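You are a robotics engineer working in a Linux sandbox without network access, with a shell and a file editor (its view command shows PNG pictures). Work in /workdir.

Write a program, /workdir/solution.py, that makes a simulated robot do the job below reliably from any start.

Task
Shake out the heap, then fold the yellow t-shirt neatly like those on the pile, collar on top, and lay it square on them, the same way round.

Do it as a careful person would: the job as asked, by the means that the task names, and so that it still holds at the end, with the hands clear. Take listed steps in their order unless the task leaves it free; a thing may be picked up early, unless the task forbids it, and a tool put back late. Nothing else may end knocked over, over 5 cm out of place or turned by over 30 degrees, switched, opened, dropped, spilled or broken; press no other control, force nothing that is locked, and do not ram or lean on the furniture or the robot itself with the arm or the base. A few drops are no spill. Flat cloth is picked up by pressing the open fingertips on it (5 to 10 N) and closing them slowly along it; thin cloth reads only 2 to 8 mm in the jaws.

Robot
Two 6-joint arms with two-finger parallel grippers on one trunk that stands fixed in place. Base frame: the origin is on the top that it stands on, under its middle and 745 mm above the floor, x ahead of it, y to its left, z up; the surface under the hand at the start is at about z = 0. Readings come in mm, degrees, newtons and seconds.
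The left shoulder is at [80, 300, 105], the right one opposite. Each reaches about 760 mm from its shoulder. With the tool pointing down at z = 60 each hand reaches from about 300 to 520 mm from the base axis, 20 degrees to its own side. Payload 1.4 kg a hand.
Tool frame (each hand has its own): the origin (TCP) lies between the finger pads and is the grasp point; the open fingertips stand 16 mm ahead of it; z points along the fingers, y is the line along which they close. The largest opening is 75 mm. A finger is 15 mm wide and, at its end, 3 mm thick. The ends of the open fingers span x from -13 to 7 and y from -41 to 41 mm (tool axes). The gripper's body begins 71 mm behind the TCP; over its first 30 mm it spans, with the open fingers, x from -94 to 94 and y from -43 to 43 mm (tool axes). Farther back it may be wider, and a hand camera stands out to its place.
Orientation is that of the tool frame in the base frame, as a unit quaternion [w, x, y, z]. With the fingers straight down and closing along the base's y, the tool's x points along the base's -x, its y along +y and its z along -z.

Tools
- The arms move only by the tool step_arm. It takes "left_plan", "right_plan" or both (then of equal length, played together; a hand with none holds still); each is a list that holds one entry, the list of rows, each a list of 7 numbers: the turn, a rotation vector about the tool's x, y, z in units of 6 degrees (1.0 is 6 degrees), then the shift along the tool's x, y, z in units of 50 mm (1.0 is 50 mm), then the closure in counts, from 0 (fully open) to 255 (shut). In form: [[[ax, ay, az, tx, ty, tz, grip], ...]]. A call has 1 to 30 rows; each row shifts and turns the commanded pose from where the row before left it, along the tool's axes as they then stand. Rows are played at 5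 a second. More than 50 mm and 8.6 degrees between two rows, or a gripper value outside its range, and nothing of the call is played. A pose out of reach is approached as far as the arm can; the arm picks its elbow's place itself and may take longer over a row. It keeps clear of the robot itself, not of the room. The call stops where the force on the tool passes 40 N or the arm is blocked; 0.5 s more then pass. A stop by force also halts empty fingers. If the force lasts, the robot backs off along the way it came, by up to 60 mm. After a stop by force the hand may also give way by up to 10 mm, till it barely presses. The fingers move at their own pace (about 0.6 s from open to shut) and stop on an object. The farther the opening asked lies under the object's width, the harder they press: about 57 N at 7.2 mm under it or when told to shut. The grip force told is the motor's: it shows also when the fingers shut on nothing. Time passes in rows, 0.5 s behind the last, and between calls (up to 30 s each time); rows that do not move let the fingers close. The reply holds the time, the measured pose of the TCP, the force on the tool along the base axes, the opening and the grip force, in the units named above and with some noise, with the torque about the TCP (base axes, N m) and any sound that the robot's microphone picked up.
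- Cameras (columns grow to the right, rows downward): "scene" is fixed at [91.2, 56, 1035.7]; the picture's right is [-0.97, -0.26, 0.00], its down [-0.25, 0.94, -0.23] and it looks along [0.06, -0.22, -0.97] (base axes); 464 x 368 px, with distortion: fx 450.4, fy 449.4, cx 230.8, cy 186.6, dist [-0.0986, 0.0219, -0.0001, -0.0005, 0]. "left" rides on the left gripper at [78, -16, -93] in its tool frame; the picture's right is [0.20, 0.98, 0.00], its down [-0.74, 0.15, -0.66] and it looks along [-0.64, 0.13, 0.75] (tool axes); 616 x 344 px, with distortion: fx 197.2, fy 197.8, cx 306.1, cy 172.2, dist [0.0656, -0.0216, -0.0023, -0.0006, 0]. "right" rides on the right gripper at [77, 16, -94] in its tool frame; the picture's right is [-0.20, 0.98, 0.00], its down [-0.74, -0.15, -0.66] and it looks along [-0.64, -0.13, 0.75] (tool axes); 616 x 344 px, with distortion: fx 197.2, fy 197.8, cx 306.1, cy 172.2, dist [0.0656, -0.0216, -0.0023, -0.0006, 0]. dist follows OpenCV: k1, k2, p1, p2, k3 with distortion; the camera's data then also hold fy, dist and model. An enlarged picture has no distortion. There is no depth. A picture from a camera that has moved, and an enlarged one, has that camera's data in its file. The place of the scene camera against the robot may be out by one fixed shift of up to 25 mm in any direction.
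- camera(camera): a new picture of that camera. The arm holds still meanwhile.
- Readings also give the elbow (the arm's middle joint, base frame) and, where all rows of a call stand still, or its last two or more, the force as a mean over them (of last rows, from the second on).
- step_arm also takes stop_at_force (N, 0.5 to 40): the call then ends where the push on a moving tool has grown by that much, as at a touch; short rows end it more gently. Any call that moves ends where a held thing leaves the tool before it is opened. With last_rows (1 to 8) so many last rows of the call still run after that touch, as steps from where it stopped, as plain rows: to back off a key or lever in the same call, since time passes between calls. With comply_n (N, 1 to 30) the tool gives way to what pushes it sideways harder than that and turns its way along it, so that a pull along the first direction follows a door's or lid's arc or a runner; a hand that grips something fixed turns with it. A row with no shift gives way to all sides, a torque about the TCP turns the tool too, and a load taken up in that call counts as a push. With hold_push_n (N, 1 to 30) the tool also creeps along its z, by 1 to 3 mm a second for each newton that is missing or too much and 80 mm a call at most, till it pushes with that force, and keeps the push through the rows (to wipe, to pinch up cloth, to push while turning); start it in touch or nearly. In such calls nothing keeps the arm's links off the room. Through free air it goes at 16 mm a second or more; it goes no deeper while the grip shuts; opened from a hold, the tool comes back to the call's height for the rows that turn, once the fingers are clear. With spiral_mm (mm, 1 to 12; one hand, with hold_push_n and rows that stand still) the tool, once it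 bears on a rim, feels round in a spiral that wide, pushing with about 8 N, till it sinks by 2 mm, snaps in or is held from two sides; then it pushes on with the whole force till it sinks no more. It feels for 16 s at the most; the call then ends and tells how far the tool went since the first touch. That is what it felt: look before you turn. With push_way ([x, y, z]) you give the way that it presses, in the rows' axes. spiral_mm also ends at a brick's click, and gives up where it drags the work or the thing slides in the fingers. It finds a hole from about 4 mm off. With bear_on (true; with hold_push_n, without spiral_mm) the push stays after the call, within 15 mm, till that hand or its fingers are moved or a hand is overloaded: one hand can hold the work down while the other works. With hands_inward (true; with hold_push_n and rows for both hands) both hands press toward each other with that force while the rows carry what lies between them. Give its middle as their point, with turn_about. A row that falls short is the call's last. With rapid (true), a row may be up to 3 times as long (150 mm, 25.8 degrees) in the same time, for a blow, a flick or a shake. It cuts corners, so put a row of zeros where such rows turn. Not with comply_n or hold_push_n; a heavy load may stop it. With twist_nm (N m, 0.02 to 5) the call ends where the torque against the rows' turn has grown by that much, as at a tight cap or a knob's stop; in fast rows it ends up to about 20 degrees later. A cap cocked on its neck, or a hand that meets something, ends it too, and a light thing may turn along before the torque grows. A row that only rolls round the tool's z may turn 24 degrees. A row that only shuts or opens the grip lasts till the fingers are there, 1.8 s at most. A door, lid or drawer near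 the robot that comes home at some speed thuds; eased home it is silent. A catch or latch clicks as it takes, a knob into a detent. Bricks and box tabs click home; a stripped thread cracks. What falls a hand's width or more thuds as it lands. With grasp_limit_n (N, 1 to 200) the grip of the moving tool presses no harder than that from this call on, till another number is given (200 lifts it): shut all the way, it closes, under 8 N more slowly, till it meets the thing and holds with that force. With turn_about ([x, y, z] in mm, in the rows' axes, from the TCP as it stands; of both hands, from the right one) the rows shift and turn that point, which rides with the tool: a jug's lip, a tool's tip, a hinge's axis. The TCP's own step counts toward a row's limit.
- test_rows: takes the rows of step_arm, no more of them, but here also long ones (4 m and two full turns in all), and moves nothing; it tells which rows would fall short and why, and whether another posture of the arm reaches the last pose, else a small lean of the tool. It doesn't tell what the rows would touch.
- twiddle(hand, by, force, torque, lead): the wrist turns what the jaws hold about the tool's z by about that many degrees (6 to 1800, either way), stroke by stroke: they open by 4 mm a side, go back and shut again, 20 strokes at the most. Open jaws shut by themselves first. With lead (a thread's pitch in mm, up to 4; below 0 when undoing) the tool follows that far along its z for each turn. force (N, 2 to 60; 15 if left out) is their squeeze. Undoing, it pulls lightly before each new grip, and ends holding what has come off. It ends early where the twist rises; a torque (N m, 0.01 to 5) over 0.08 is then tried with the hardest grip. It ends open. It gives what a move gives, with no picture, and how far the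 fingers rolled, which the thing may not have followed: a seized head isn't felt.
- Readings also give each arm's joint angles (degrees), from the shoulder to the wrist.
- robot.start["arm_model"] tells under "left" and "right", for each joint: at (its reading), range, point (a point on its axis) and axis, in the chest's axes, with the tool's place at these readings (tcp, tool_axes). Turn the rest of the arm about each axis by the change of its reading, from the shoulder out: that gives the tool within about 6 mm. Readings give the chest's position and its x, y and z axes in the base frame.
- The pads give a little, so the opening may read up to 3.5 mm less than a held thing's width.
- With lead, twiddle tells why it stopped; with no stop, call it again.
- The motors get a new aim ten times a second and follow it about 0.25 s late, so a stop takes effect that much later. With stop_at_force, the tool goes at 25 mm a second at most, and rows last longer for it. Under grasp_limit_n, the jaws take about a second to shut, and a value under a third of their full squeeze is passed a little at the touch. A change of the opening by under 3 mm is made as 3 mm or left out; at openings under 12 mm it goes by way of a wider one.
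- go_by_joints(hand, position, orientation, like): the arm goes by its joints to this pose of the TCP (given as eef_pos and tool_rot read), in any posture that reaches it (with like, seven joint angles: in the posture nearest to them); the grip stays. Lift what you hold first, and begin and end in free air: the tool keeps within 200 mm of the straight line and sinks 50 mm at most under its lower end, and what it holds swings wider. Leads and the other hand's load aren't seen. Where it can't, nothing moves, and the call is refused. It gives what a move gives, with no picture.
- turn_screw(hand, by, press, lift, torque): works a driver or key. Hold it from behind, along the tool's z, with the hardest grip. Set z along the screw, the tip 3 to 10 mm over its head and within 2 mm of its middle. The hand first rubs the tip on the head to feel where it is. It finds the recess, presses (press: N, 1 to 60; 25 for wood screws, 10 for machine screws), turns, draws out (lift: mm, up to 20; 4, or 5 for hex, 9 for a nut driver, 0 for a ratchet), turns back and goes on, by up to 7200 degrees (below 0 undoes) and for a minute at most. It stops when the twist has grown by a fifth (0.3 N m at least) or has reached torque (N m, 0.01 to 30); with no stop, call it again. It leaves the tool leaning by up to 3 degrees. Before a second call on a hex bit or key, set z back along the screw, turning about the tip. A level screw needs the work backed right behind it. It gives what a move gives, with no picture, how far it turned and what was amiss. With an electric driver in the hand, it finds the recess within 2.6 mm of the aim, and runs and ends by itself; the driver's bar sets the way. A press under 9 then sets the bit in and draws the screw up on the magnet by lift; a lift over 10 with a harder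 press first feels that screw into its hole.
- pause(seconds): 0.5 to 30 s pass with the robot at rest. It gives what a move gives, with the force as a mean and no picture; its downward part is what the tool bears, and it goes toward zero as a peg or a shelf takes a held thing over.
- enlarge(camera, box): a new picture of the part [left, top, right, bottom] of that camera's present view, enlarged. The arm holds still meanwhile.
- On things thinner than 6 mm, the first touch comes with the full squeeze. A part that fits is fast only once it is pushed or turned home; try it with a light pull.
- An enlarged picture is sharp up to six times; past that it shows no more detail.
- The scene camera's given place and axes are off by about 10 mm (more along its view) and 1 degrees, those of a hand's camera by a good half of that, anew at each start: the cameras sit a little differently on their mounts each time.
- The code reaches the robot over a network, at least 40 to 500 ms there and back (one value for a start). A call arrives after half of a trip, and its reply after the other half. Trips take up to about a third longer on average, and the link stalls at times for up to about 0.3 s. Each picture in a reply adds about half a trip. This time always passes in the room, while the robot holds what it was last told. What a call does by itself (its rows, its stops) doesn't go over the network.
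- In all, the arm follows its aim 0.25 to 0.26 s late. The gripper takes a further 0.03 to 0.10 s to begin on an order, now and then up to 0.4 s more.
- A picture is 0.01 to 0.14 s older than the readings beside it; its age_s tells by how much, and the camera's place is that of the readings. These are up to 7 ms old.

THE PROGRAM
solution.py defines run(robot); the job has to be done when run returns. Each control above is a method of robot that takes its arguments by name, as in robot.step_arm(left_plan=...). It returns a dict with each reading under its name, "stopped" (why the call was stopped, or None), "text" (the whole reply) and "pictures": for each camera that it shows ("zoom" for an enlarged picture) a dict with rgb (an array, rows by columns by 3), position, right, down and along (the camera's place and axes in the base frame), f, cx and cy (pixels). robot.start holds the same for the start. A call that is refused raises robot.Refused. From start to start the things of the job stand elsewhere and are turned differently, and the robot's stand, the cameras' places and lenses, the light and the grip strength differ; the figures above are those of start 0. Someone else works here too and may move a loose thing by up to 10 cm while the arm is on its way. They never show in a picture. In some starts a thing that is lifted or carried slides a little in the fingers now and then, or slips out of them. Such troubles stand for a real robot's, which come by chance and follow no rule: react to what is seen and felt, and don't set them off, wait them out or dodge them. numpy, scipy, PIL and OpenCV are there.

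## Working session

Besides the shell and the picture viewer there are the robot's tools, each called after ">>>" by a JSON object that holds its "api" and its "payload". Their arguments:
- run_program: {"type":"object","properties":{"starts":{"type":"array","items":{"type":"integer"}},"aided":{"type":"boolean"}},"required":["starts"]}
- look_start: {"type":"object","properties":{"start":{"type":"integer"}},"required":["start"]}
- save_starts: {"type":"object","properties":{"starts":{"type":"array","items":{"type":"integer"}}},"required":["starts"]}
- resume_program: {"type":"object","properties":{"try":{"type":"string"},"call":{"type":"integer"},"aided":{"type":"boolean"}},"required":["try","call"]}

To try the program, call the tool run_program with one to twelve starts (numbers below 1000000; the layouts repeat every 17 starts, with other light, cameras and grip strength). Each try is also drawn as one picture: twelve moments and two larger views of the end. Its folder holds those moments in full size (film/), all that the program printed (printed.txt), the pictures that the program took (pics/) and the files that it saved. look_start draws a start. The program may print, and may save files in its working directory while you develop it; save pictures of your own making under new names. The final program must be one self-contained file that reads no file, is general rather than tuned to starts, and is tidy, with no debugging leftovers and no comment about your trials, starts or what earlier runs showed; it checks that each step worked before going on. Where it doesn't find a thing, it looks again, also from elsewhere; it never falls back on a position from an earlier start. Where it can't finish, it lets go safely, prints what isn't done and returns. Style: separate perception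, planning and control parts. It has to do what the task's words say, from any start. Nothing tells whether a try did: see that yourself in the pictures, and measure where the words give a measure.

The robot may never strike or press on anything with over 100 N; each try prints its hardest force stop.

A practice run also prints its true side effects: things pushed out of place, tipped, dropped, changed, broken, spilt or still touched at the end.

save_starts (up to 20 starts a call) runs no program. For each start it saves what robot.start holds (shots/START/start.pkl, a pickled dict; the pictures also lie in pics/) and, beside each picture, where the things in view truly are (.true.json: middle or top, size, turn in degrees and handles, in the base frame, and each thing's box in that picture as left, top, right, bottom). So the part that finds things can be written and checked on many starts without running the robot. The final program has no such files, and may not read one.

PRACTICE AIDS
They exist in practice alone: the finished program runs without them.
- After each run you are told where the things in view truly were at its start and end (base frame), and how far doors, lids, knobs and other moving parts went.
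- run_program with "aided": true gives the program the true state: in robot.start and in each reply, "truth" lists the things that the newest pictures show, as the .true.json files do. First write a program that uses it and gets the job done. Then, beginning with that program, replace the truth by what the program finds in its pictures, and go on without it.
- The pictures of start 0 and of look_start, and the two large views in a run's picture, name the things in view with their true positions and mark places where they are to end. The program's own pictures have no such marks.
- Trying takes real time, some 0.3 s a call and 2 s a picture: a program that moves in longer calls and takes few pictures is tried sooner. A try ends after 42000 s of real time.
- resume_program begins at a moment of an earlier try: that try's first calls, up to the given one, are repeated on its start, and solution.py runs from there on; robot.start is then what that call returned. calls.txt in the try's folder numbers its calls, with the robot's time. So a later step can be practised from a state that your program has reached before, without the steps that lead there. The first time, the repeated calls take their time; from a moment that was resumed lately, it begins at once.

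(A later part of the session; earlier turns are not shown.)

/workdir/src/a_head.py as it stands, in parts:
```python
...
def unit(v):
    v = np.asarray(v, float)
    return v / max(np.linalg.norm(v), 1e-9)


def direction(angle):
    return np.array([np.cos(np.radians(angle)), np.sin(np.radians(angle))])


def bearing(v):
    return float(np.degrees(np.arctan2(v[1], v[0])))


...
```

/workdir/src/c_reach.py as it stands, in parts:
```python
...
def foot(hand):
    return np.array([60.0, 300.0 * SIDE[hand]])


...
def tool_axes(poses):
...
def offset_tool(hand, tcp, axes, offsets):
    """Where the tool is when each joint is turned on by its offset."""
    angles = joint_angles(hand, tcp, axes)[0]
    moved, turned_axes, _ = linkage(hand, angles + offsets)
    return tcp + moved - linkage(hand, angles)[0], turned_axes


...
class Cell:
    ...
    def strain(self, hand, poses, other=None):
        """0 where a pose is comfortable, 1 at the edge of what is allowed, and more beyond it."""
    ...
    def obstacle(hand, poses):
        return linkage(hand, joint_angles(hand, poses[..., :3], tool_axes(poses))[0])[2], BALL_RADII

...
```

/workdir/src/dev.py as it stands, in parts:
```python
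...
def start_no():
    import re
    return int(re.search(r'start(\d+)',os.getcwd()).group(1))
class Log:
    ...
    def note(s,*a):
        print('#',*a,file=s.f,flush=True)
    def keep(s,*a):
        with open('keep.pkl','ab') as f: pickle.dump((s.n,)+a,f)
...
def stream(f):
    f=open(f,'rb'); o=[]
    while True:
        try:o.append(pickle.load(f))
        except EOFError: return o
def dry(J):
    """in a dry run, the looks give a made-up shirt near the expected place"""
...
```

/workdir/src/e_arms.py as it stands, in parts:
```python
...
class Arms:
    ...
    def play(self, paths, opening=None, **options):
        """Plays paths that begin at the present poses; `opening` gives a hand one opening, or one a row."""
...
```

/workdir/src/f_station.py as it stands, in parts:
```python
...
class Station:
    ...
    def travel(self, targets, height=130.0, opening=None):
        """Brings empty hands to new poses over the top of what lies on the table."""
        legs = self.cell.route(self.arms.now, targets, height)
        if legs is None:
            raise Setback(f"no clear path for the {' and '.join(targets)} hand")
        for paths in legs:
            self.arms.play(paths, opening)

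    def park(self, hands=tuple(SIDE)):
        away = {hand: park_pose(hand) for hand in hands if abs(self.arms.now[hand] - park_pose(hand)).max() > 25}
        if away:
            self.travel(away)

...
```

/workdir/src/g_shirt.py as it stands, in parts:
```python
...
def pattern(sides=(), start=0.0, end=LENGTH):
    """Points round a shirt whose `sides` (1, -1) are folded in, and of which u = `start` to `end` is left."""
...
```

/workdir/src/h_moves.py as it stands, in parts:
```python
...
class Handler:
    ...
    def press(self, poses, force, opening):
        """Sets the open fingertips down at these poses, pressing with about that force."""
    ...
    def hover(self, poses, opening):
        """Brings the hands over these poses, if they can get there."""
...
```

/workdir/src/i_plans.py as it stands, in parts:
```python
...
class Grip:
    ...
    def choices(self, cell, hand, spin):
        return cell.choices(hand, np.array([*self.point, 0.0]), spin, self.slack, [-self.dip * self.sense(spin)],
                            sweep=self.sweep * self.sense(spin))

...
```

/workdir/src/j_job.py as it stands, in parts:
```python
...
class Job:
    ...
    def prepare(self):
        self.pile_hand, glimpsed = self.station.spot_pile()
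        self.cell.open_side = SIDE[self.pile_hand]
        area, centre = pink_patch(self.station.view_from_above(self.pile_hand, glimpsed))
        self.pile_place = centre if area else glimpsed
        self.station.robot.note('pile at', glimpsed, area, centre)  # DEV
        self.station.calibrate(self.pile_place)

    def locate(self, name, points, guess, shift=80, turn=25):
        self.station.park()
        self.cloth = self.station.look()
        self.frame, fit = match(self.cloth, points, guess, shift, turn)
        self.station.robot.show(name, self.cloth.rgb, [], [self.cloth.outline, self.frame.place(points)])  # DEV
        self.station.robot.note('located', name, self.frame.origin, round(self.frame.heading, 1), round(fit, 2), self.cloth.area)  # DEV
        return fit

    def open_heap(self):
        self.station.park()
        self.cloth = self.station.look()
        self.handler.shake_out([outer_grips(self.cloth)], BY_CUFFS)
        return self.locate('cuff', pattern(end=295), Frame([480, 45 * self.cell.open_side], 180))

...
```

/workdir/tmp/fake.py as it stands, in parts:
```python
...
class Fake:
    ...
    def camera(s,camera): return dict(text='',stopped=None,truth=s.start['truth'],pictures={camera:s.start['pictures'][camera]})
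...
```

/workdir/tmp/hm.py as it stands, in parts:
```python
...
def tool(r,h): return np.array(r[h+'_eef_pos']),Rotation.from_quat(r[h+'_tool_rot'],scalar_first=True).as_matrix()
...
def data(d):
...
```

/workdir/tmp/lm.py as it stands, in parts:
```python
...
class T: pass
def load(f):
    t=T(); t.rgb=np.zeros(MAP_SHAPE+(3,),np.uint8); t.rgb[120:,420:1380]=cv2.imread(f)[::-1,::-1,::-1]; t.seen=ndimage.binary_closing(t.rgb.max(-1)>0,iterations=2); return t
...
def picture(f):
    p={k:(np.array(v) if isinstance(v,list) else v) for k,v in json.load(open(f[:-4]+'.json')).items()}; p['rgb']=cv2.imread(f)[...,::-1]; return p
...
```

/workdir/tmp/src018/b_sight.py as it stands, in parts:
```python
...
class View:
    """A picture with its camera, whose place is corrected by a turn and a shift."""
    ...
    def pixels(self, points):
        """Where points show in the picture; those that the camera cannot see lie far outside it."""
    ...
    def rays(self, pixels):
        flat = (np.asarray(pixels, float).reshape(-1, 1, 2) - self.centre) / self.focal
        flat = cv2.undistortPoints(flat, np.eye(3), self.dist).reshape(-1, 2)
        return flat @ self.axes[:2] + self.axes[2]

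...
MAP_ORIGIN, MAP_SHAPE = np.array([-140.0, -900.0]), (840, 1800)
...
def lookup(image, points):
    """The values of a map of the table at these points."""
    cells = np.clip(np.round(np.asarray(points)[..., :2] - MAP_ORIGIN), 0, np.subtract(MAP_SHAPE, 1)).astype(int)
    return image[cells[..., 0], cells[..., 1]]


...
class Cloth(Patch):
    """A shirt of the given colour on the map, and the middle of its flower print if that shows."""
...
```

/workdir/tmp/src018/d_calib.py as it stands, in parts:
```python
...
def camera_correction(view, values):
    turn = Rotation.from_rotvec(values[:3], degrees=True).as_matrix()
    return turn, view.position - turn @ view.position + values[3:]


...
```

View /workdir/tmp/a.png

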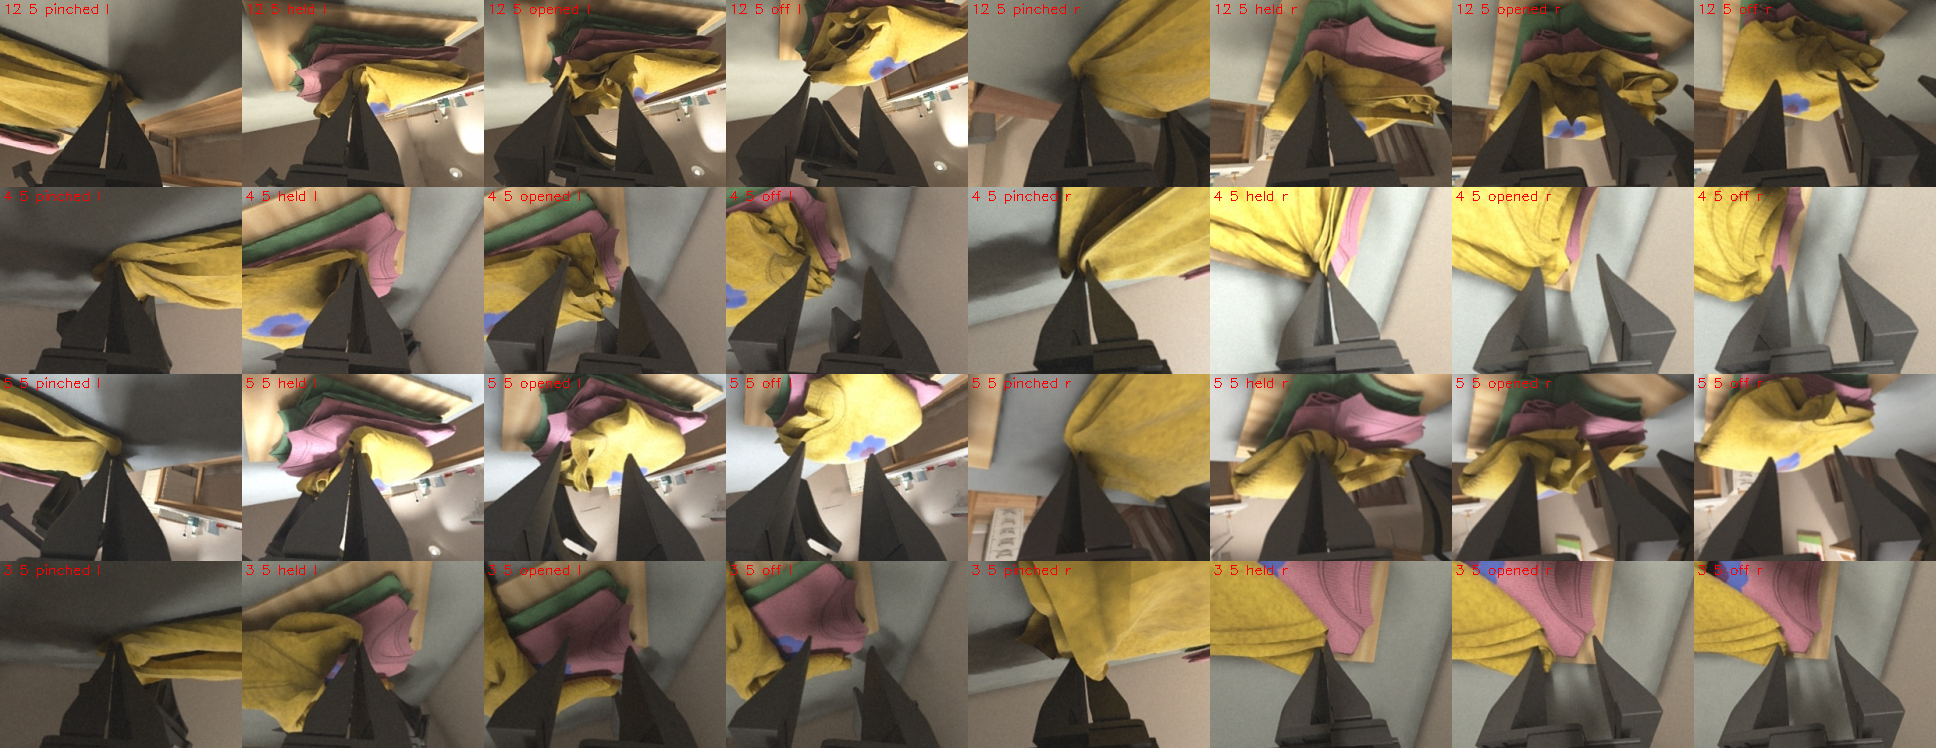

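```bash
cd /workdir; cat > tmp/e13.py <<'E'
from hm import *
from d_calib import *
for s in sys.argv[1:]:
    d=f'runs/019_start{s}'; off,D=data(d); K=stream(d+'/keep.pkl')
    scene,sightings,touches=[k for k in K if k[1]=='calib'][0][2:]; corr=[k for k in K if k[1]=='state'][0][3]
    for o in D:
        v=View(picture(o['f'])); tcp,axes=tool(o['r'],o['h']); rays=v.rays(o['px']); rays/=np.linalg.norm(rays,axis=1)[:,None]
        o['tool']=(tcp,axes); o['cam']=(v.position-tcp)@axes; o['rays']=rays@axes
    def outl(x,o,extra=np.zeros(6)):
        k=o['h']=='right'; t,a=offset_tool(o['h'],*o['tool'],np.radians(x[6*k:6*k+6])); m=x[18+6*k:24+6*k]
        a=Rotation.from_rotvec(extra[3:],degrees=True).as_matrix()@a; t=t+extra[:3]
        pos=t+a@(o['cam']+m[:3]); rays=o['rays']@(a@Rotation.from_rotvec(m[3:],degrees=True).as_matrix()).T
        P=pos+rays*(2.5-pos[2])/np.minimum(rays[:,2:],-.02)
        turn,shift=camera_correction(scene,x[12:18]); r=((P-shift)@turn-scene.position)@corr[0].T; c=corr[0]@scene.position+corr[1]
        Q=c+r*(4-c[2])/r[:,2:]
        e=ndimage.map_coordinates(o['c'].inside,(Q[:,:2]-MAP_ORIGIN).T,float,order=1,mode='nearest')*-rays[:,2]/2
        return np.sign(e)*np.sqrt(4*np.log1p(e*e/4))/np.sqrt(len(e)/15)
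    def res(x,D):
        offs={'left':np.radians(x[:6]),'right':np.radians(x[6:12])}; turn,shift=camera_correction(scene,x[12:18]); f=[]
        for h,tl,ray in sightings:
            t,a=offset_tool(h,*tl,offs[h]); f+=list(np.cross(turn.T@(t+16*a[:,2]-shift)-scene.position,unit(ray))/2.5)
        for h,tl in touches:
            t,a=offset_tool(h,*tl,offs[h]); f.append((t[2]+16*a[2,2]-np.hypot(5.5*a[2,0],2.5*a[2,1]))/1.5)
        f=np.array(f); f=np.sign(f)*2*np.sqrt(np.log1p(f*f/4))
        return np.concatenate([f,x[:12]/3,x[12:15],x[15:18]/18,x[18:]/np.tile([5,5,5,.6,.6,.6],2)]+[outl(x,o) for o in D])
    sc=[1]*15+[10]*3+[3,3,3,1,1,1]*2
    x0=least_squares(res,np.zeros(30),args=([],),x_scale=sc); r=least_squares(res,x0.x,args=(D,),x_scale=sc,max_nfev=25); x=r.x
    print(s,'cost',round(x0.cost),round(.5*(res(x0.x,D)**2).sum()),'->',round(r.cost),round(.5*(res(x,[])**2).sum())); print(' old',x0.x[:18]); print(' new',x[:18],'mount',x[18:])
    for o in sorted(D,key=lambda o:o['h']):
        q=least_squares(lambda e:np.r_[outl(x,o,e)*2,e[:3]/6,e[3:]/2],np.zeros(6),x_scale=[3,3,3,1,1,1])
        print('  ',o['h'][0],o['n'],'P' if o['pin'] else '-',q.x,round(2*(outl(x,o)**2).sum()),round(q.cost))
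E
time python tmp/e13.py 12 0 7 | sed 's/  */ /g'
```

```text
12 cost 5 337 -> 98 18
 old [ -0.6 0.4 0. 2.1 3. 0.9 0.7 0.1 0.2 1.5 -0.8 -2.2 -0.2 1. -0.1 -11.3 2.3 -7.3]
 new [ -1.8 1.3 -0.8 4.2 1.4 3.9 -0.1 1. -0.5 4.2 0.1 -3.7 -0.5 0.8 -0.7 -18.3 2.6 -13.4] mount [ 3.7 0.7 -0.2 -0.1 -0. -0.3 -1.6 1.9 5.7 -0.7 0.2 -0.2]
 l 76 P [-1.7 -1.3 1.8 0. -2. 1.1] 8 4
 l 87 - [-0.8 1. -1.6 -0. -0.8 -0.6] 15 10
 l 101 P [ 8.1 1.3 1.7 -0.2 0.7 0.6] 27 15
 l 112 - [-3. 1.9 2.5 -0.3 -1.2 0.5] 21 5
 l 133 - [-0.5 0.4 -0.2 0.3 -3. 1.3] 20 5
 l 145 P [ 0.2 0. -8.3 2.3 -1.4 -4.3] 36 9
 r 77 P [-4.8 0.9 8.2 0.5 -4.6 -1.1] 87 52
 r 88 - [ 8.7 -0.5 -4.2 -0. -0.9 0.3] 28 7
 r 111 - [-2.7 3.3 -0.3 -0.7 -2.6 -1. ] 9 5
 r 124 P [-0.1 0.4 -0.9 1.5 -0.1 0.4] 26 1
 r 134 - [-2.9 -0.6 -2.7 -0.4 -0.7 0.3] 21 6
 r 146 P [-2.2 -2.6 1. 0.8 -1.3 0.6] 22 3
0 cost 1 284 -> 127 13
 old [ 0.4 0.2 -0.2 0.9 0.2 0.2 0.3 -0. 0.1 0.1 -0.1 -0.7 0.2 0.2 -0.2 -3.9 8.3 5.2]
 new [-0.3 0.2 -0.2 -0.3 -0.1 -1.1 -0.7 -0.5 1. 0.1 -0.3 0.2 0.3 0.7 -0.7 6.4 1.6 7.8] mount [-1.3 1.3 0.2 -0.9 -0. -0.1 2. 16.5 3.2 0.5 -0.3 -0.6]
 l 67 P [-4. -3. 3.1 0.2 -2.8 -1.2] 28 10
 l 78 - [-2.8 0.6 -2.1 -0.7 -0.5 -0.5] 11 2
 l 92 P [ 1. 1. 0.3 0.4 0.8 -1.5] 24 9
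 l 103 - [-1.1 1.1 1. -0. 0.3 -1.1] 19 9
 l 115 P [ 10.5 1.2 -12.6 -6.5 -0.4 2.3] 263 50
 l 125 - [-2.7 1.9 -7.1 -0. 2.4 -3.1] 47 6
 r 68 P [-1.4 0.8 5.4 -0. -2.3 0.7] 33 19
 r 79 - [ 5.8 0.9 -2.7 -0.1 -0.2 -0.2] 10 6
 r 102 - [-0.9 0.1 -0.4 -0.5 -0.2 -0.5] 6 4
 r 116 P [ 3. 3.7 -0.5 0.4 0.8 -0.9] 7 3
 r 126 - [-2.7 -0.2 -2. -0.4 -0.8 0.5] 10 3
7 cost 3 398 -> 120 12
 old [ -0.4 0.3 0.3 3.4 3.3 -0.7 0. 0.2 -0.4 0.1 0. 0. 0.3 0.6 0.1 -9.9 8. -12.7]
 new [ 0.9 -1.5 3.7 1.4 3.9 -1.8 3.3 0. -0. 0.3 0. 1.4 0.8 0.8 1.5 -2. 14.4 -25.3] mount [-0.8 -0.8 0.8 -0.3 -0.3 -0. -0.1 0.4 -1.7 -0. -0.3 0. ]
 l 57 P [-9.3 0.7 2.8 0.2 -0.3 -0. ] 28 23
 l 68 - [ 2.4 -6. -1.3 1.4 -0.2 1.1] 20 6
 l 79 P [ 6. -0.5 -6. -0.9 -0. 1.2] 41 19
 l 90 - [ 5.8 1.3 2.8 -0.9 2. -1. ] 22 13
 l 103 P [-3. -1.9 0.1 1.7 -0.6 -1.2] 20 4
 l 114 - [-0.7 2.9 -2.3 1. 0.5 -0. ] 111 94
 r 58 P [-4.2 4.4 -1.6 0.7 -1.2 -0.6] 29 21
 r 69 - [4.3 0.5 0.2 1.4 2.6 0.2] 30 16
 r 80 P [-1.3 3.9 17.4 -6.4 -4.2 2.3] 99 28
 r 91 - [ 0. 0. -0.7 -2. -1.6 0.7] 16 11
 r 113 - [ 0.9 4.2 -0.1 -3. 0.9 -0.1] 16 10
real	0m24.564s
user	0m29.490s
sys	0m0.533s
```

```bash
cd /workdir; python tmp/maps.py 019_start3,019_start4,019_start6,019_start7,019_start10,019_start16 hem,sidehang,_side.,half 6 0.42 60 660 -360 360
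```

```text
(no output)
```

View /workdir/tmp/a.png

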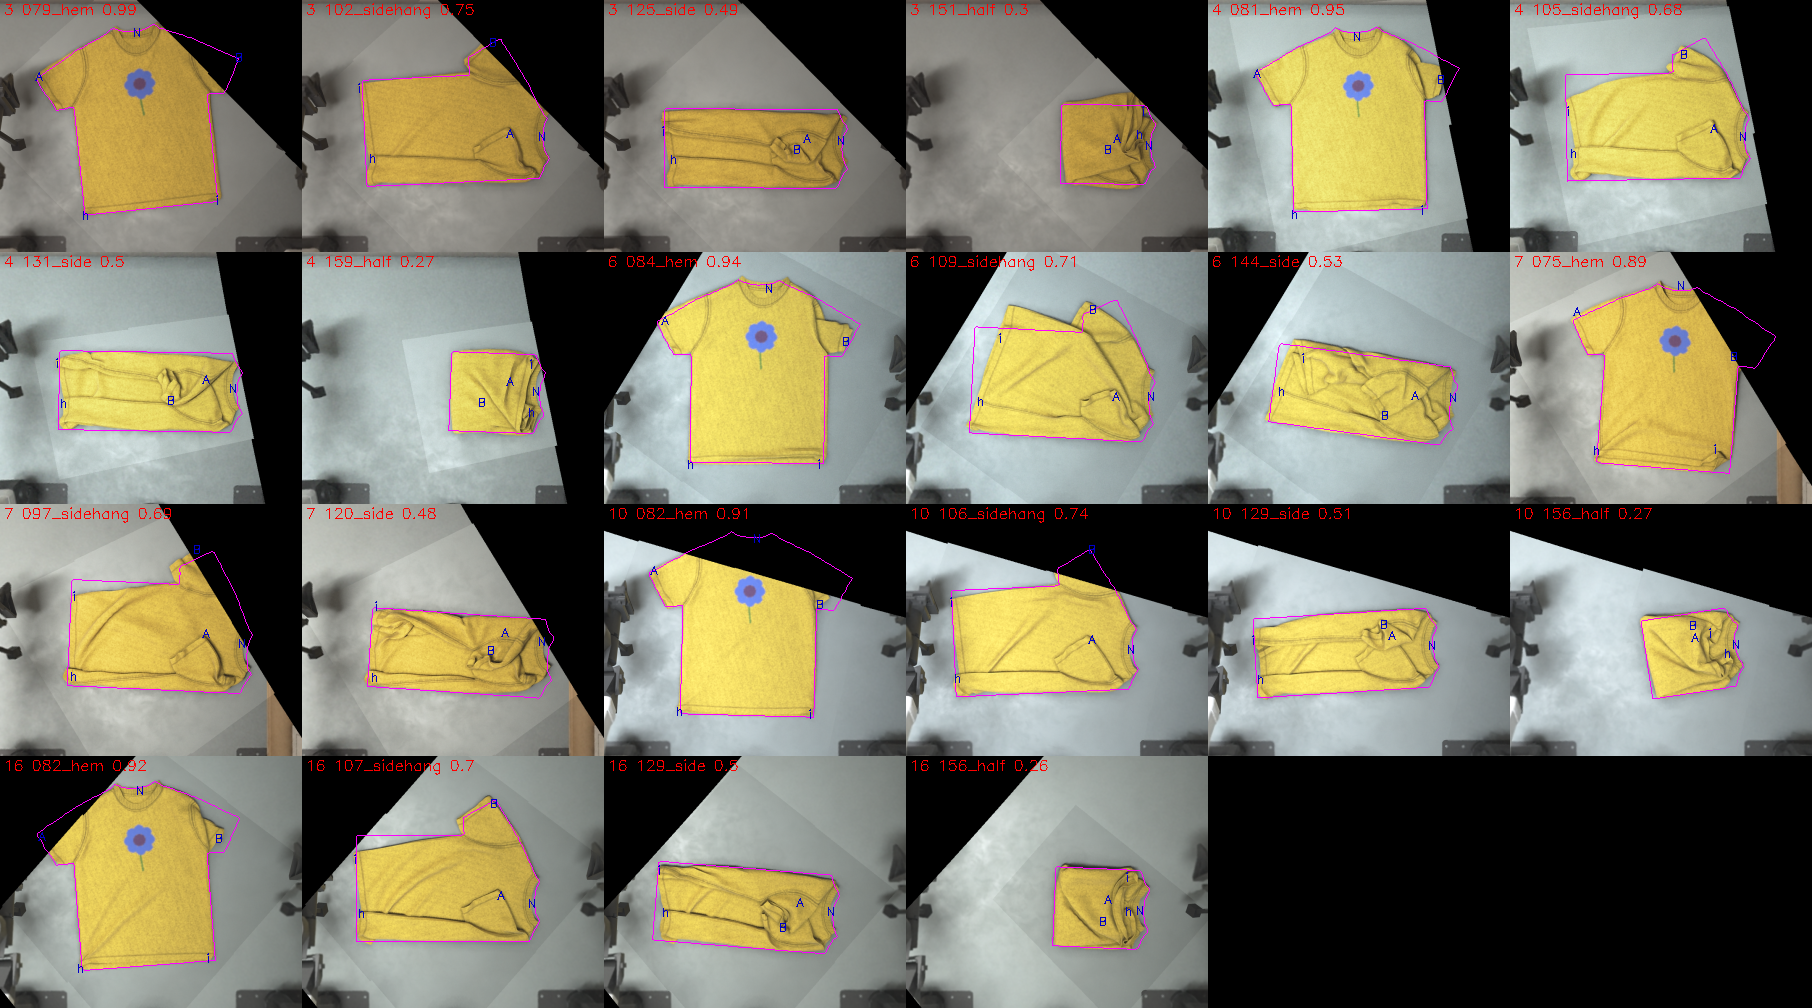

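```bash
cd /workdir; cp -r src tmp/src019; cp solution.py tmp/sol019.py; cat tmp/dry.sh; cat > solution.py <<'E'
import sys; sys.path.insert(0,'/workdir/src')
from j_job import *
from dev import *
@guarded
def run(robot):
    s=start_no(); J=Job(robot); dry(J); S=J.station; A=J.arms; C=J.cell; rng=np.random.default_rng(s)
    J.prepare(); robot.keep('state',C.offsets,S.correction)
    V['release']='C'; J.open_heap(); cloth=J.cloth; rim=np.c_[cloth.outline[::20],np.zeros(len(cloth.outline[::20]))]
    def snap(h,kind):
        p=robot.camera(camera=h)['pictures'][h]; robot.keep('pic',h,kind,{k:v for k,v in A.reading.items() if k.startswith(('left_','right_'))},p)
    for h,side in SIDE.items():
        n=3000; other=C.obstacle(OTHER[h],A.now[OTHER[h]])
        xy=np.c_[rng.uniform(140,570,n),rng.uniform(-220,380,n)*side]; head=np.degrees(np.arctan2(*(xy-foot(h)).T[::-1]))
        P=np.c_[xy,rng.uniform(90,200,n),head+rng.uniform(-105,105,n),rng.uniform(-50,50,(n,2))]
        P=P[C.strain(h,P,other)<.3]; sight=(rim-C.obstacle(h,P)[0][:,None,CAMERA_BALL])@tool_axes(P); x,y,z=np.moveaxis(sight,-1,0)
        down=np.degrees(np.arctan2(-x,z)); aside=np.degrees(np.arctan2(abs(y),np.hypot(x,z)))
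        P=list(P[((down>2)&(down<75)&(aside<52)&((down<35)|(aside>28))).mean(1)>.3][:26])
        while P:
            p=P.pop(int(np.argmin([np.linalg.norm((q-A.now[h])/[4,4,4,1,1,1]) for q in P])))
            try: S.travel({h:p},90,{h:OPEN}); snap(h,'air')
            except Setback as e: robot.note(e)
        done=0
        for _ in range(400):
            xy=np.array([rng.uniform(150,490),rng.uniform(-220,330)*side])
            if not -110<lookup(cloth.inside,xy)<-70 or np.linalg.norm(xy-J.pile_place)<290: continue
            spin=bearing(xy-foot(h))+rng.uniform(-100,100); pairs,cost=C.choices(h,np.r_[xy,0],spin)
            if not len(pairs) or C.strain(h,pairs[0,0],other)>.5 or direction(spin)@unit(cloth.centre-xy)<-.1: continue
            p=pairs[0,0]
            try:
                if not J.handler.hover({h:p},{h:45.}): continue
                snap(h,'hover'); J.handler.press({h:p},12,{h:45.}); snap(h,'press')
                A.play({h:A.now[h]+np.linspace(0,20,4)[:,None]*np.r_[direction(p[3]+90),0,0,0,0]}); snap(h,'push')
                A.play({h:np.array([A.now[h],p+20*UP,p+40*UP])}); snap(h,'hover')
            except Setback as e: robot.note(e)
            done+=1
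            if done==4: break
        S.park([h])
    J.locate('cuff',pattern(end=295),J.frame)
E
bash tmp/dry.sh 0 3; grep -c camera tmp/f_start0/log.txt; grep '#' tmp/f_start0/log.txt | tail -5 | cut -c1-200; grep -c camera tmp/f_start3/log.txt
```

```text
cd /workdir; a=("$@"); n=$(( (${#a[@]}+1)/2 )); (python tmp/fake.py ${a[@]:0:n} > tmp/o1.txt 2>&1 & python tmp/fake.py ${a[@]:n} > tmp/o2.txt 2>&1; wait); cat tmp/o1.txt tmp/o2.txt | cut -c1-330
0 sim 213.4 cpu 6.8 ['# calib setback right 320 -130']
3 sim 203.6 cpu 5.0 []
98
# pinched {'left': array([-0. ,  0. , -3.9]), 'right': array([ 0. ,  0. , -2.6])}
# span 480.7124325057678
# opened 34 []
# located cuff
# located cuff
95
```

>>> {"api": "run_program", "payload": {"starts": [0,1,3,7,9,10,11,12,13,14,15,8], "aided": true}}

```text
start 0: the program ran to its end; ended at 212 s after 155 calls; force stops 0; side effects: none; picture: runs/020_start0/film.png
truly, at the start (base frame, mm): yellow t-shirt middle [237.0, -42.0, 28.0], its own corners (two of the hem, then the upper outer ends) [[299.0, -62.0, 2.0], [273.0, 26.0, 2.0], [243.0, 54.0, 1.0], [279.0, -126.0, 1.0]], the middle of its top edge [137.0, -19.0, 2.0], 21% lying open; folded pink t-shirt middle [345.0, -627.0, 39.0], turned 105.0 degrees; folded green t-shirt middle [335.0, -640.0, 18.0], turned 102.0 degrees; shirt board middle [341.0, -633.0, 4.0], turned 103.0 degrees
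truly, at the end (base frame, mm): yellow t-shirt middle [311.0, -10.0, 6.0], its own corners (two of the hem, then the upper outer ends) [[498.0, -189.0, 2.0], [511.0, 134.0, 7.0], [246.0, 212.0, 12.0], [280.0, -223.0, 1.0]], the middle of its top edge [315.0, 33.0, 3.0], 72% lying open; folded pink t-shirt middle [345.0, -627.0, 39.0], turned 105.0 degrees; folded green t-shirt middle [335.0, -640.0, 18.0], turned 102.0 degrees; shirt board middle [341.0, -633.0, 4.0], turned 103.0 degrees

start 1: the program ran to its end; ended at 260 s after 254 calls; force stops 0; side effects: none; picture: runs/020_start1/film.png
truly, at the start (base frame, mm): yellow t-shirt middle [217.0, -106.0, 28.0], its own corners (two of the hem, then the upper outer ends) [[277.0, -133.0, 2.0], [261.0, -42.0, 2.0], [234.0, -11.0, 1.0], [250.0, -194.0, 1.0]], the middle of its top edge [121.0, -72.0, 2.0], 21% lying open; folded pink t-shirt middle [385.0, -597.0, 39.0], turned 109.0 degrees; folded green t-shirt middle [376.0, -607.0, 18.0], turned 106.0 degrees; shirt board middle [382.0, -603.0, 4.0], turned 108.0 degrees
truly, at the end (base frame, mm): yellow t-shirt middle [315.0, -32.0, 7.0], its own corners (two of the hem, then the upper outer ends) [[496.0, -199.0, 6.0], [492.0, 127.0, 3.0], [230.0, 212.0, 11.0], [291.0, -257.0, 1.0]], the middle of its top edge [324.0, -9.0, 2.0], 71% lying open; folded pink t-shirt middle [385.0, -597.0, 39.0], turned 109.0 degrees; folded green t-shirt middle [376.0, -607.0, 18.0], turned 106.0 degrees; shirt board middle [382.0, -603.0, 4.0], turned 108.0 degrees

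start 3: the program ran to its end; ended at 232 s after 243 calls; force stops 0; side effects: none; picture: runs/020_start3/film.png
truly, at the start (base frame, mm): yellow t-shirt middle [270.0, 39.0, 28.0], its own corners (two of the hem, then the upper outer ends) [[205.0, 37.0, 2.0], [259.0, -38.0, 2.0], [296.0, -54.0, 1.0], [203.0, 104.0, 1.0]], the middle of its top edge [372.0, 50.0, 2.0], 20% lying open; folded pink t-shirt middle [94.0, 536.0, 39.0], turned -92.0 degrees; folded green t-shirt middle [104.0, 537.0, 18.0], turned -95.0 degrees; shirt board middle [100.0, 540.0, 4.0], turned -93.0 degrees
truly, at the end (base frame, mm): yellow t-shirt middle [305.0, 47.0, 6.0], its own corners (two of the hem, then the upper outer ends) [[478.0, 223.0, 2.0], [489.0, -95.0, 2.0], [232.0, -198.0, 8.0], [258.0, 230.0, 1.0]], the middle of its top edge [338.0, 17.0, 22.0], 67% lying open; folded pink t-shirt middle [94.0, 536.0, 39.0], turned -92.0 degrees; folded green t-shirt middle [104.0, 537.0, 18.0], turned -95.0 degrees; shirt board middle [100.0, 540.0, 4.0], turned -93.0 degrees

start 7: the program ran to its end; ended at 193 s after 219 calls; force stops 0; side effects: none; picture: runs/020_start7/film.png
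truly, at the start (base frame, mm): yellow t-shirt middle [325.0, 90.0, 28.0], its own corners (two of the hem, then the upper outer ends) [[260.0, 91.0, 2.0], [309.0, 14.0, 2.0], [346.0, -5.0, 1.0], [262.0, 158.0, 1.0]], the middle of its top edge [427.0, 94.0, 2.0], 21% lying open; folded pink t-shirt middle [172.0, 663.0, 39.0], turned -69.0 degrees; folded green t-shirt middle [181.0, 672.0, 18.0], turned -72.0 degrees; shirt board middle [175.0, 670.0, 4.0], turned -70.0 degrees
truly, at the end (base frame, mm): yellow t-shirt middle [332.0, 33.0, 6.0], its own corners (two of the hem, then the upper outer ends) [[504.0, 213.0, 2.0], [523.0, -111.0, 4.0], [241.0, -215.0, 9.0], [299.0, 256.0, 12.0]], the middle of its top edge [370.0, 4.0, 14.0], 70% lying open

start 9: the program ran to its end; ended at 273 s after 248 calls; force stops 0; side effects: none; picture: runs/020_start9/film.png
truly, at the start (base frame, mm): yellow t-shirt middle [258.0, 33.0, 28.0], its own corners (two of the hem, then the upper outer ends) [[205.0, 72.0, 2.0], [202.0, -20.0, 2.0], [222.0, -56.0, 1.0], [245.0, 126.0, 1.0]], the middle of its top edge [345.0, -20.0, 2.0], 21% lying open
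truly, at the end (base frame, mm): yellow t-shirt middle [328.0, 43.0, 6.0], its own corners (two of the hem, then the upper outer ends) [[490.0, 228.0, 2.0], [523.0, -93.0, 4.0], [250.0, -179.0, 9.0], [277.0, 265.0, 8.0]], the middle of its top edge [371.0, 21.0, 7.0], 69% lying open

start 10: the program ran to its end; ended at 229 s after 247 calls; force stops 0; side effects: none; picture: runs/020_start10/film.png
truly, at the start (base frame, mm): yellow t-shirt middle [233.0, 32.0, 28.0], its own corners (two of the hem, then the upper outer ends) [[170.0, 49.0, 2.0], [199.0, -38.0, 2.0], [230.0, -65.0, 1.0], [188.0, 114.0, 1.0]], the middle of its top edge [333.0, 12.0, 2.0], 20% lying open; folded pink t-shirt middle [96.0, 604.0, 39.0], turned -92.0 degrees; folded green t-shirt middle [106.0, 605.0, 18.0], turned -94.0 degrees; shirt board middle [101.0, 608.0, 4.0], turned -93.0 degrees
truly, at the end (base frame, mm): yellow t-shirt middle [313.0, 46.0, 5.0], its own corners (two of the hem, then the upper outer ends) [[490.0, 219.0, 2.0], [498.0, -97.0, 2.0], [236.0, -200.0, 5.0], [281.0, 264.0, 14.0]], the middle of its top edge [348.0, 20.0, 16.0], 69% lying open

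start 11: the program ran to its end; ended at 245 s after 257 calls; force stops 0; side effects: none; picture: runs/020_start11/film.png
truly, at the start (base frame, mm): yellow t-shirt middle [179.0, -80.0, 28.0], its own corners (two of the hem, then the upper outer ends) [[244.0, -88.0, 2.0], [202.0, -7.0, 2.0], [168.0, 15.0, 1.0], [236.0, -155.0, 1.0]], the middle of its top edge [77.0, -76.0, 2.0], 20% lying open; folded pink t-shirt middle [346.0, -551.0, 39.0], turned 90.0 degrees; folded green t-shirt middle [336.0, -553.0, 18.0], turned 87.0 degrees; shirt board middle [340.0, -555.0, 4.0], turned 88.0 degrees
truly, at the end (base frame, mm): yellow t-shirt middle [305.0, -5.0, 6.0], its own corners (two of the hem, then the upper outer ends) [[489.0, -189.0, 2.0], [510.0, 129.0, 10.0], [239.0, 222.0, 13.0], [252.0, -211.0, 1.0]], the middle of its top edge [259.0, 34.0, 2.0], 73% lying open; folded pink t-shirt middle [346.0, -551.0, 39.0], turned 90.0 degrees; folded green t-shirt middle [336.0, -553.0, 18.0], turned 87.0 degrees; shirt board middle [340.0, -555.0, 4.0], turned 88.0 degrees

start 12: the program ran to its end; ended at 290 s after 220 calls; force stops 0; side effects: none; picture: runs/020_start12/film.png
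truly, at the start (base frame, mm): yellow t-shirt middle [169.0, 35.0, 28.0], its own corners (two of the hem, then the upper outer ends) [[227.0, 5.0, 2.0], [216.0, 96.0, 2.0], [192.0, 129.0, 1.0], [196.0, -54.0, 1.0]], the middle of its top edge [75.0, 75.0, 2.0], 20% lying open; folded pink t-shirt middle [333.0, -559.0, 39.0], turned 84.0 degrees; folded green t-shirt middle [323.0, -557.0, 18.0], turned 81.0 degrees; shirt board middle [327.0, -563.0, 4.0], turned 83.0 degrees
truly, at the end (base frame, mm): yellow t-shirt middle [334.0, -28.0, 6.0], its own corners (two of the hem, then the upper outer ends) [[517.0, -217.0, 2.0], [544.0, 107.0, 9.0], [243.0, 223.0, 6.0], [291.0, -236.0, 1.0]], the middle of its top edge [325.0, 17.0, 5.0], 75% lying open; folded pink t-shirt middle [333.0, -559.0, 39.0], turned 84.0 degrees; folded green t-shirt middle [323.0, -557.0, 18.0], turned 81.0 degrees; shirt board middle [327.0, -563.0, 4.0], turned 83.0 degrees

start 13: the program ran to its end; ended at 343 s after 246 calls; force stops 0; side effects: none; picture: runs/020_start13/film.png
truly, at the start (base frame, mm): yellow t-shirt middle [180.0, -20.0, 28.0], its own corners (two of the hem, then the upper outer ends) [[241.0, -44.0, 2.0], [222.0, 46.0, 2.0], [194.0, 76.0, 1.0], [216.0, -106.0, 1.0]], the middle of its top edge [83.0, 10.0, 2.0], 20% lying open; folded pink t-shirt middle [403.0, -598.0, 39.0], turned 60.0 degrees; folded green t-shirt middle [395.0, -601.0, 18.0], turned 58.0 degrees; shirt board middle [396.0, -599.0, 4.0], turned 59.0 degrees
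truly, at the end (base frame, mm): yellow t-shirt middle [293.0, 21.0, 7.0], its own corners (two of the hem, then the upper outer ends) [[462.0, -177.0, 4.0], [511.0, 146.0, 4.0], [240.0, 259.0, 14.0], [213.0, -181.0, 1.0]], the middle of its top edge [196.0, 60.0, 2.0], 73% lying open; folded pink t-shirt middle [403.0, -598.0, 39.0], turned 60.0 degrees; folded green t-shirt middle [395.0, -601.0, 18.0], turned 58.0 degrees; shirt board middle [396.0, -599.0, 4.0], turned 59.0 degrees

start 14: the program ran to its end; ended at 312 s after 241 calls; force stops 0; side effects: none; picture: runs/020_start14/film.png
truly, at the start (base frame, mm): yellow t-shirt middle [235.0, 43.0, 28.0], its own corners (two of the hem, then the upper outer ends) [[171.0, 58.0, 2.0], [203.0, -28.0, 2.0], [235.0, -54.0, 1.0], [187.0, 123.0, 1.0]], the middle of its top edge [336.0, 26.0, 2.0], 20% lying open; folded pink t-shirt middle [68.0, 576.0, 39.0], turned -90.0 degrees; folded green t-shirt middle [78.0, 579.0, 18.0], turned -93.0 degrees
truly, at the end (base frame, mm): yellow t-shirt middle [315.0, 42.0, 6.0], its own corners (two of the hem, then the upper outer ends) [[476.0, 231.0, 5.0], [510.0, -79.0, 2.0], [223.0, -189.0, 4.0], [266.0, 258.0, 1.0]], the middle of its top edge [356.0, 17.0, 6.0], 68% lying open

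start 15: the program ran to its end; ended at 247 s after 204 calls; force stops 0; side effects: none; picture: runs/020_start15/film.png
truly, at the start (base frame, mm): yellow t-shirt middle [225.0, 96.0, 28.0], its own corners (two of the hem, then the upper outer ends) [[290.0, 99.0, 2.0], [235.0, 173.0, 2.0], [198.0, 189.0, 1.0], [293.0, 32.0, 1.0]], the middle of its top edge [123.0, 84.0, 2.0], 21% lying open; folded pink t-shirt middle [394.0, -455.0, 39.0], turned 105.0 degrees; folded green t-shirt middle [384.0, -467.0, 18.0], turned 102.0 degrees; shirt board middle [390.0, -460.0, 4.0], turned 104.0 degrees
truly, at the end (base frame, mm): yellow t-shirt middle [315.0, 9.0, 6.0], its own corners (two of the hem, then the upper outer ends) [[477.0, -184.0, 3.0], [521.0, 131.0, 9.0], [257.0, 262.0, 12.0], [260.0, -206.0, 5.0]], the middle of its top edge [331.0, 41.0, 2.0], 70% lying open; folded pink t-shirt middle [394.0, -455.0, 39.0], turned 105.0 degrees; folded green t-shirt middle [384.0, -467.0, 18.0], turned 102.0 degrees; shirt board middle [390.0, -460.0, 4.0], turned 104.0 degrees

start 8: the program ran to its end; ended at 285 s after 249 calls; force stops 0; side effects: none; picture: runs/020_start8/film.png
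truly, at the start (base frame, mm): yellow t-shirt middle [252.0, 7.0, 28.0], its own corners (two of the hem, then the upper outer ends) [[316.0, -9.0, 2.0], [284.0, 78.0, 2.0], [253.0, 104.0, 1.0], [299.0, -74.0, 1.0]], the middle of its top edge [151.0, 25.0, 2.0], 21% lying open; folded pink t-shirt middle [380.0, -575.0, 39.0], turned 116.0 degrees; folded green t-shirt middle [373.0, -581.0, 18.0], turned 113.0 degrees; shirt board middle [377.0, -582.0, 4.0], turned 114.0 degrees
truly, at the end (base frame, mm): yellow t-shirt middle [306.0, -34.0, 6.0], its own corners (two of the hem, then the upper outer ends) [[491.0, -201.0, 2.0], [485.0, 105.0, 2.0], [218.0, 208.0, 1.0], [282.0, -259.0, 4.0]], the middle of its top edge [323.0, -10.0, 5.0], 68% lying open; folded pink t-shirt middle [380.0, -575.0, 39.0], turned 116.0 degrees; folded green t-shirt middle [373.0, -581.0, 18.0], turned 113.0 degrees; shirt board middle [377.0, -582.0, 4.0], turned 114.0 degrees
```

```bash
cd /workdir; grep -l Traceback runs/020_*/log.txt; grep '#' runs/020_start0/log.txt | tail -30 | cut -c1-100 | sort | uniq -c | sort -rn | head -5; cat > tmp/h2.py <<'E'
import sys; sys.path.insert(0,'/workdir/tmp')
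from hm import *
from d_calib import *
def pics(s,run='020'):
    d=f'/workdir/runs/{run}_start{s}'; K=stream(d+'/keep.pkl'); st=[k for k in K if k[1]=='state'][0]
    cloth=Cloth(load(d+'/'+stream(d+'/maps.pkl')[0][0]))
    return st[2],st[3],[k for k in K if k[1]=='calib'][0][2:],cloth,[k[2:] for k in K if k[1]=='pic']
E
python - <<'E'
import sys; sys.path.insert(0,'/workdir/tmp')
from h2 import *
ims=[]
for s in (1,7,10,13):
    off,corr,cal,cloth,P=pics(s)
    for h,kind,r,p in P[3::len(P)//4][:4]:
        tcp,axes=tool(r,h); t,a=offset_tool(h,tcp,axes,off[h]); turn=a@axes.T; v=View(p,turn,t-turn@tcp); im=v.rgb[...,::-1].copy()
        for q in v.pixels(np.c_[cloth.outline[::8],np.full(len(cloth.outline[::8]),3)]): cv2.circle(im,tuple(q.round().astype(int).tolist()),1,(0,0,255),-1)
        g=r[h+'_finger_gap']/2
        for q in v.pixels(t+np.array([[7,g+1.5,16],[7,-g-1.5,16]])@a.T): cv2.circle(im,tuple(q.round().astype(int).tolist()),2,(0,255,0),-1)
        ims.append(cv2.resize(im,(462,258),interpolation=cv2.INTER_AREA))
cv2.imwrite('tmp/a.png',np.vstack([np.hstack(ims[i:i+4]) for i in range(0,16,4)]))
E
```

```text
runs/020_start0/log.txt
runs/020_start7/log.txt
      1 # take {'left': array([232.2,  58.9,  16.9,   5.7, -19.9,  -2. ]), 'right': array([ 313.9, -124. ,  
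      1 # spotted {'left': (0.0, None), 'right': (8888.0, array([ 392.2, -525.5]))}
      1 # span 408.1599887123048
      1 # pinched {'left': array([-6.3, -6.8,  6.1]), 'right': array([-3. ,  1.3,  2.8])}
      1 # pile at [ 390.9 -524.7] 28965.0 [ 349.5 -602.6]
```

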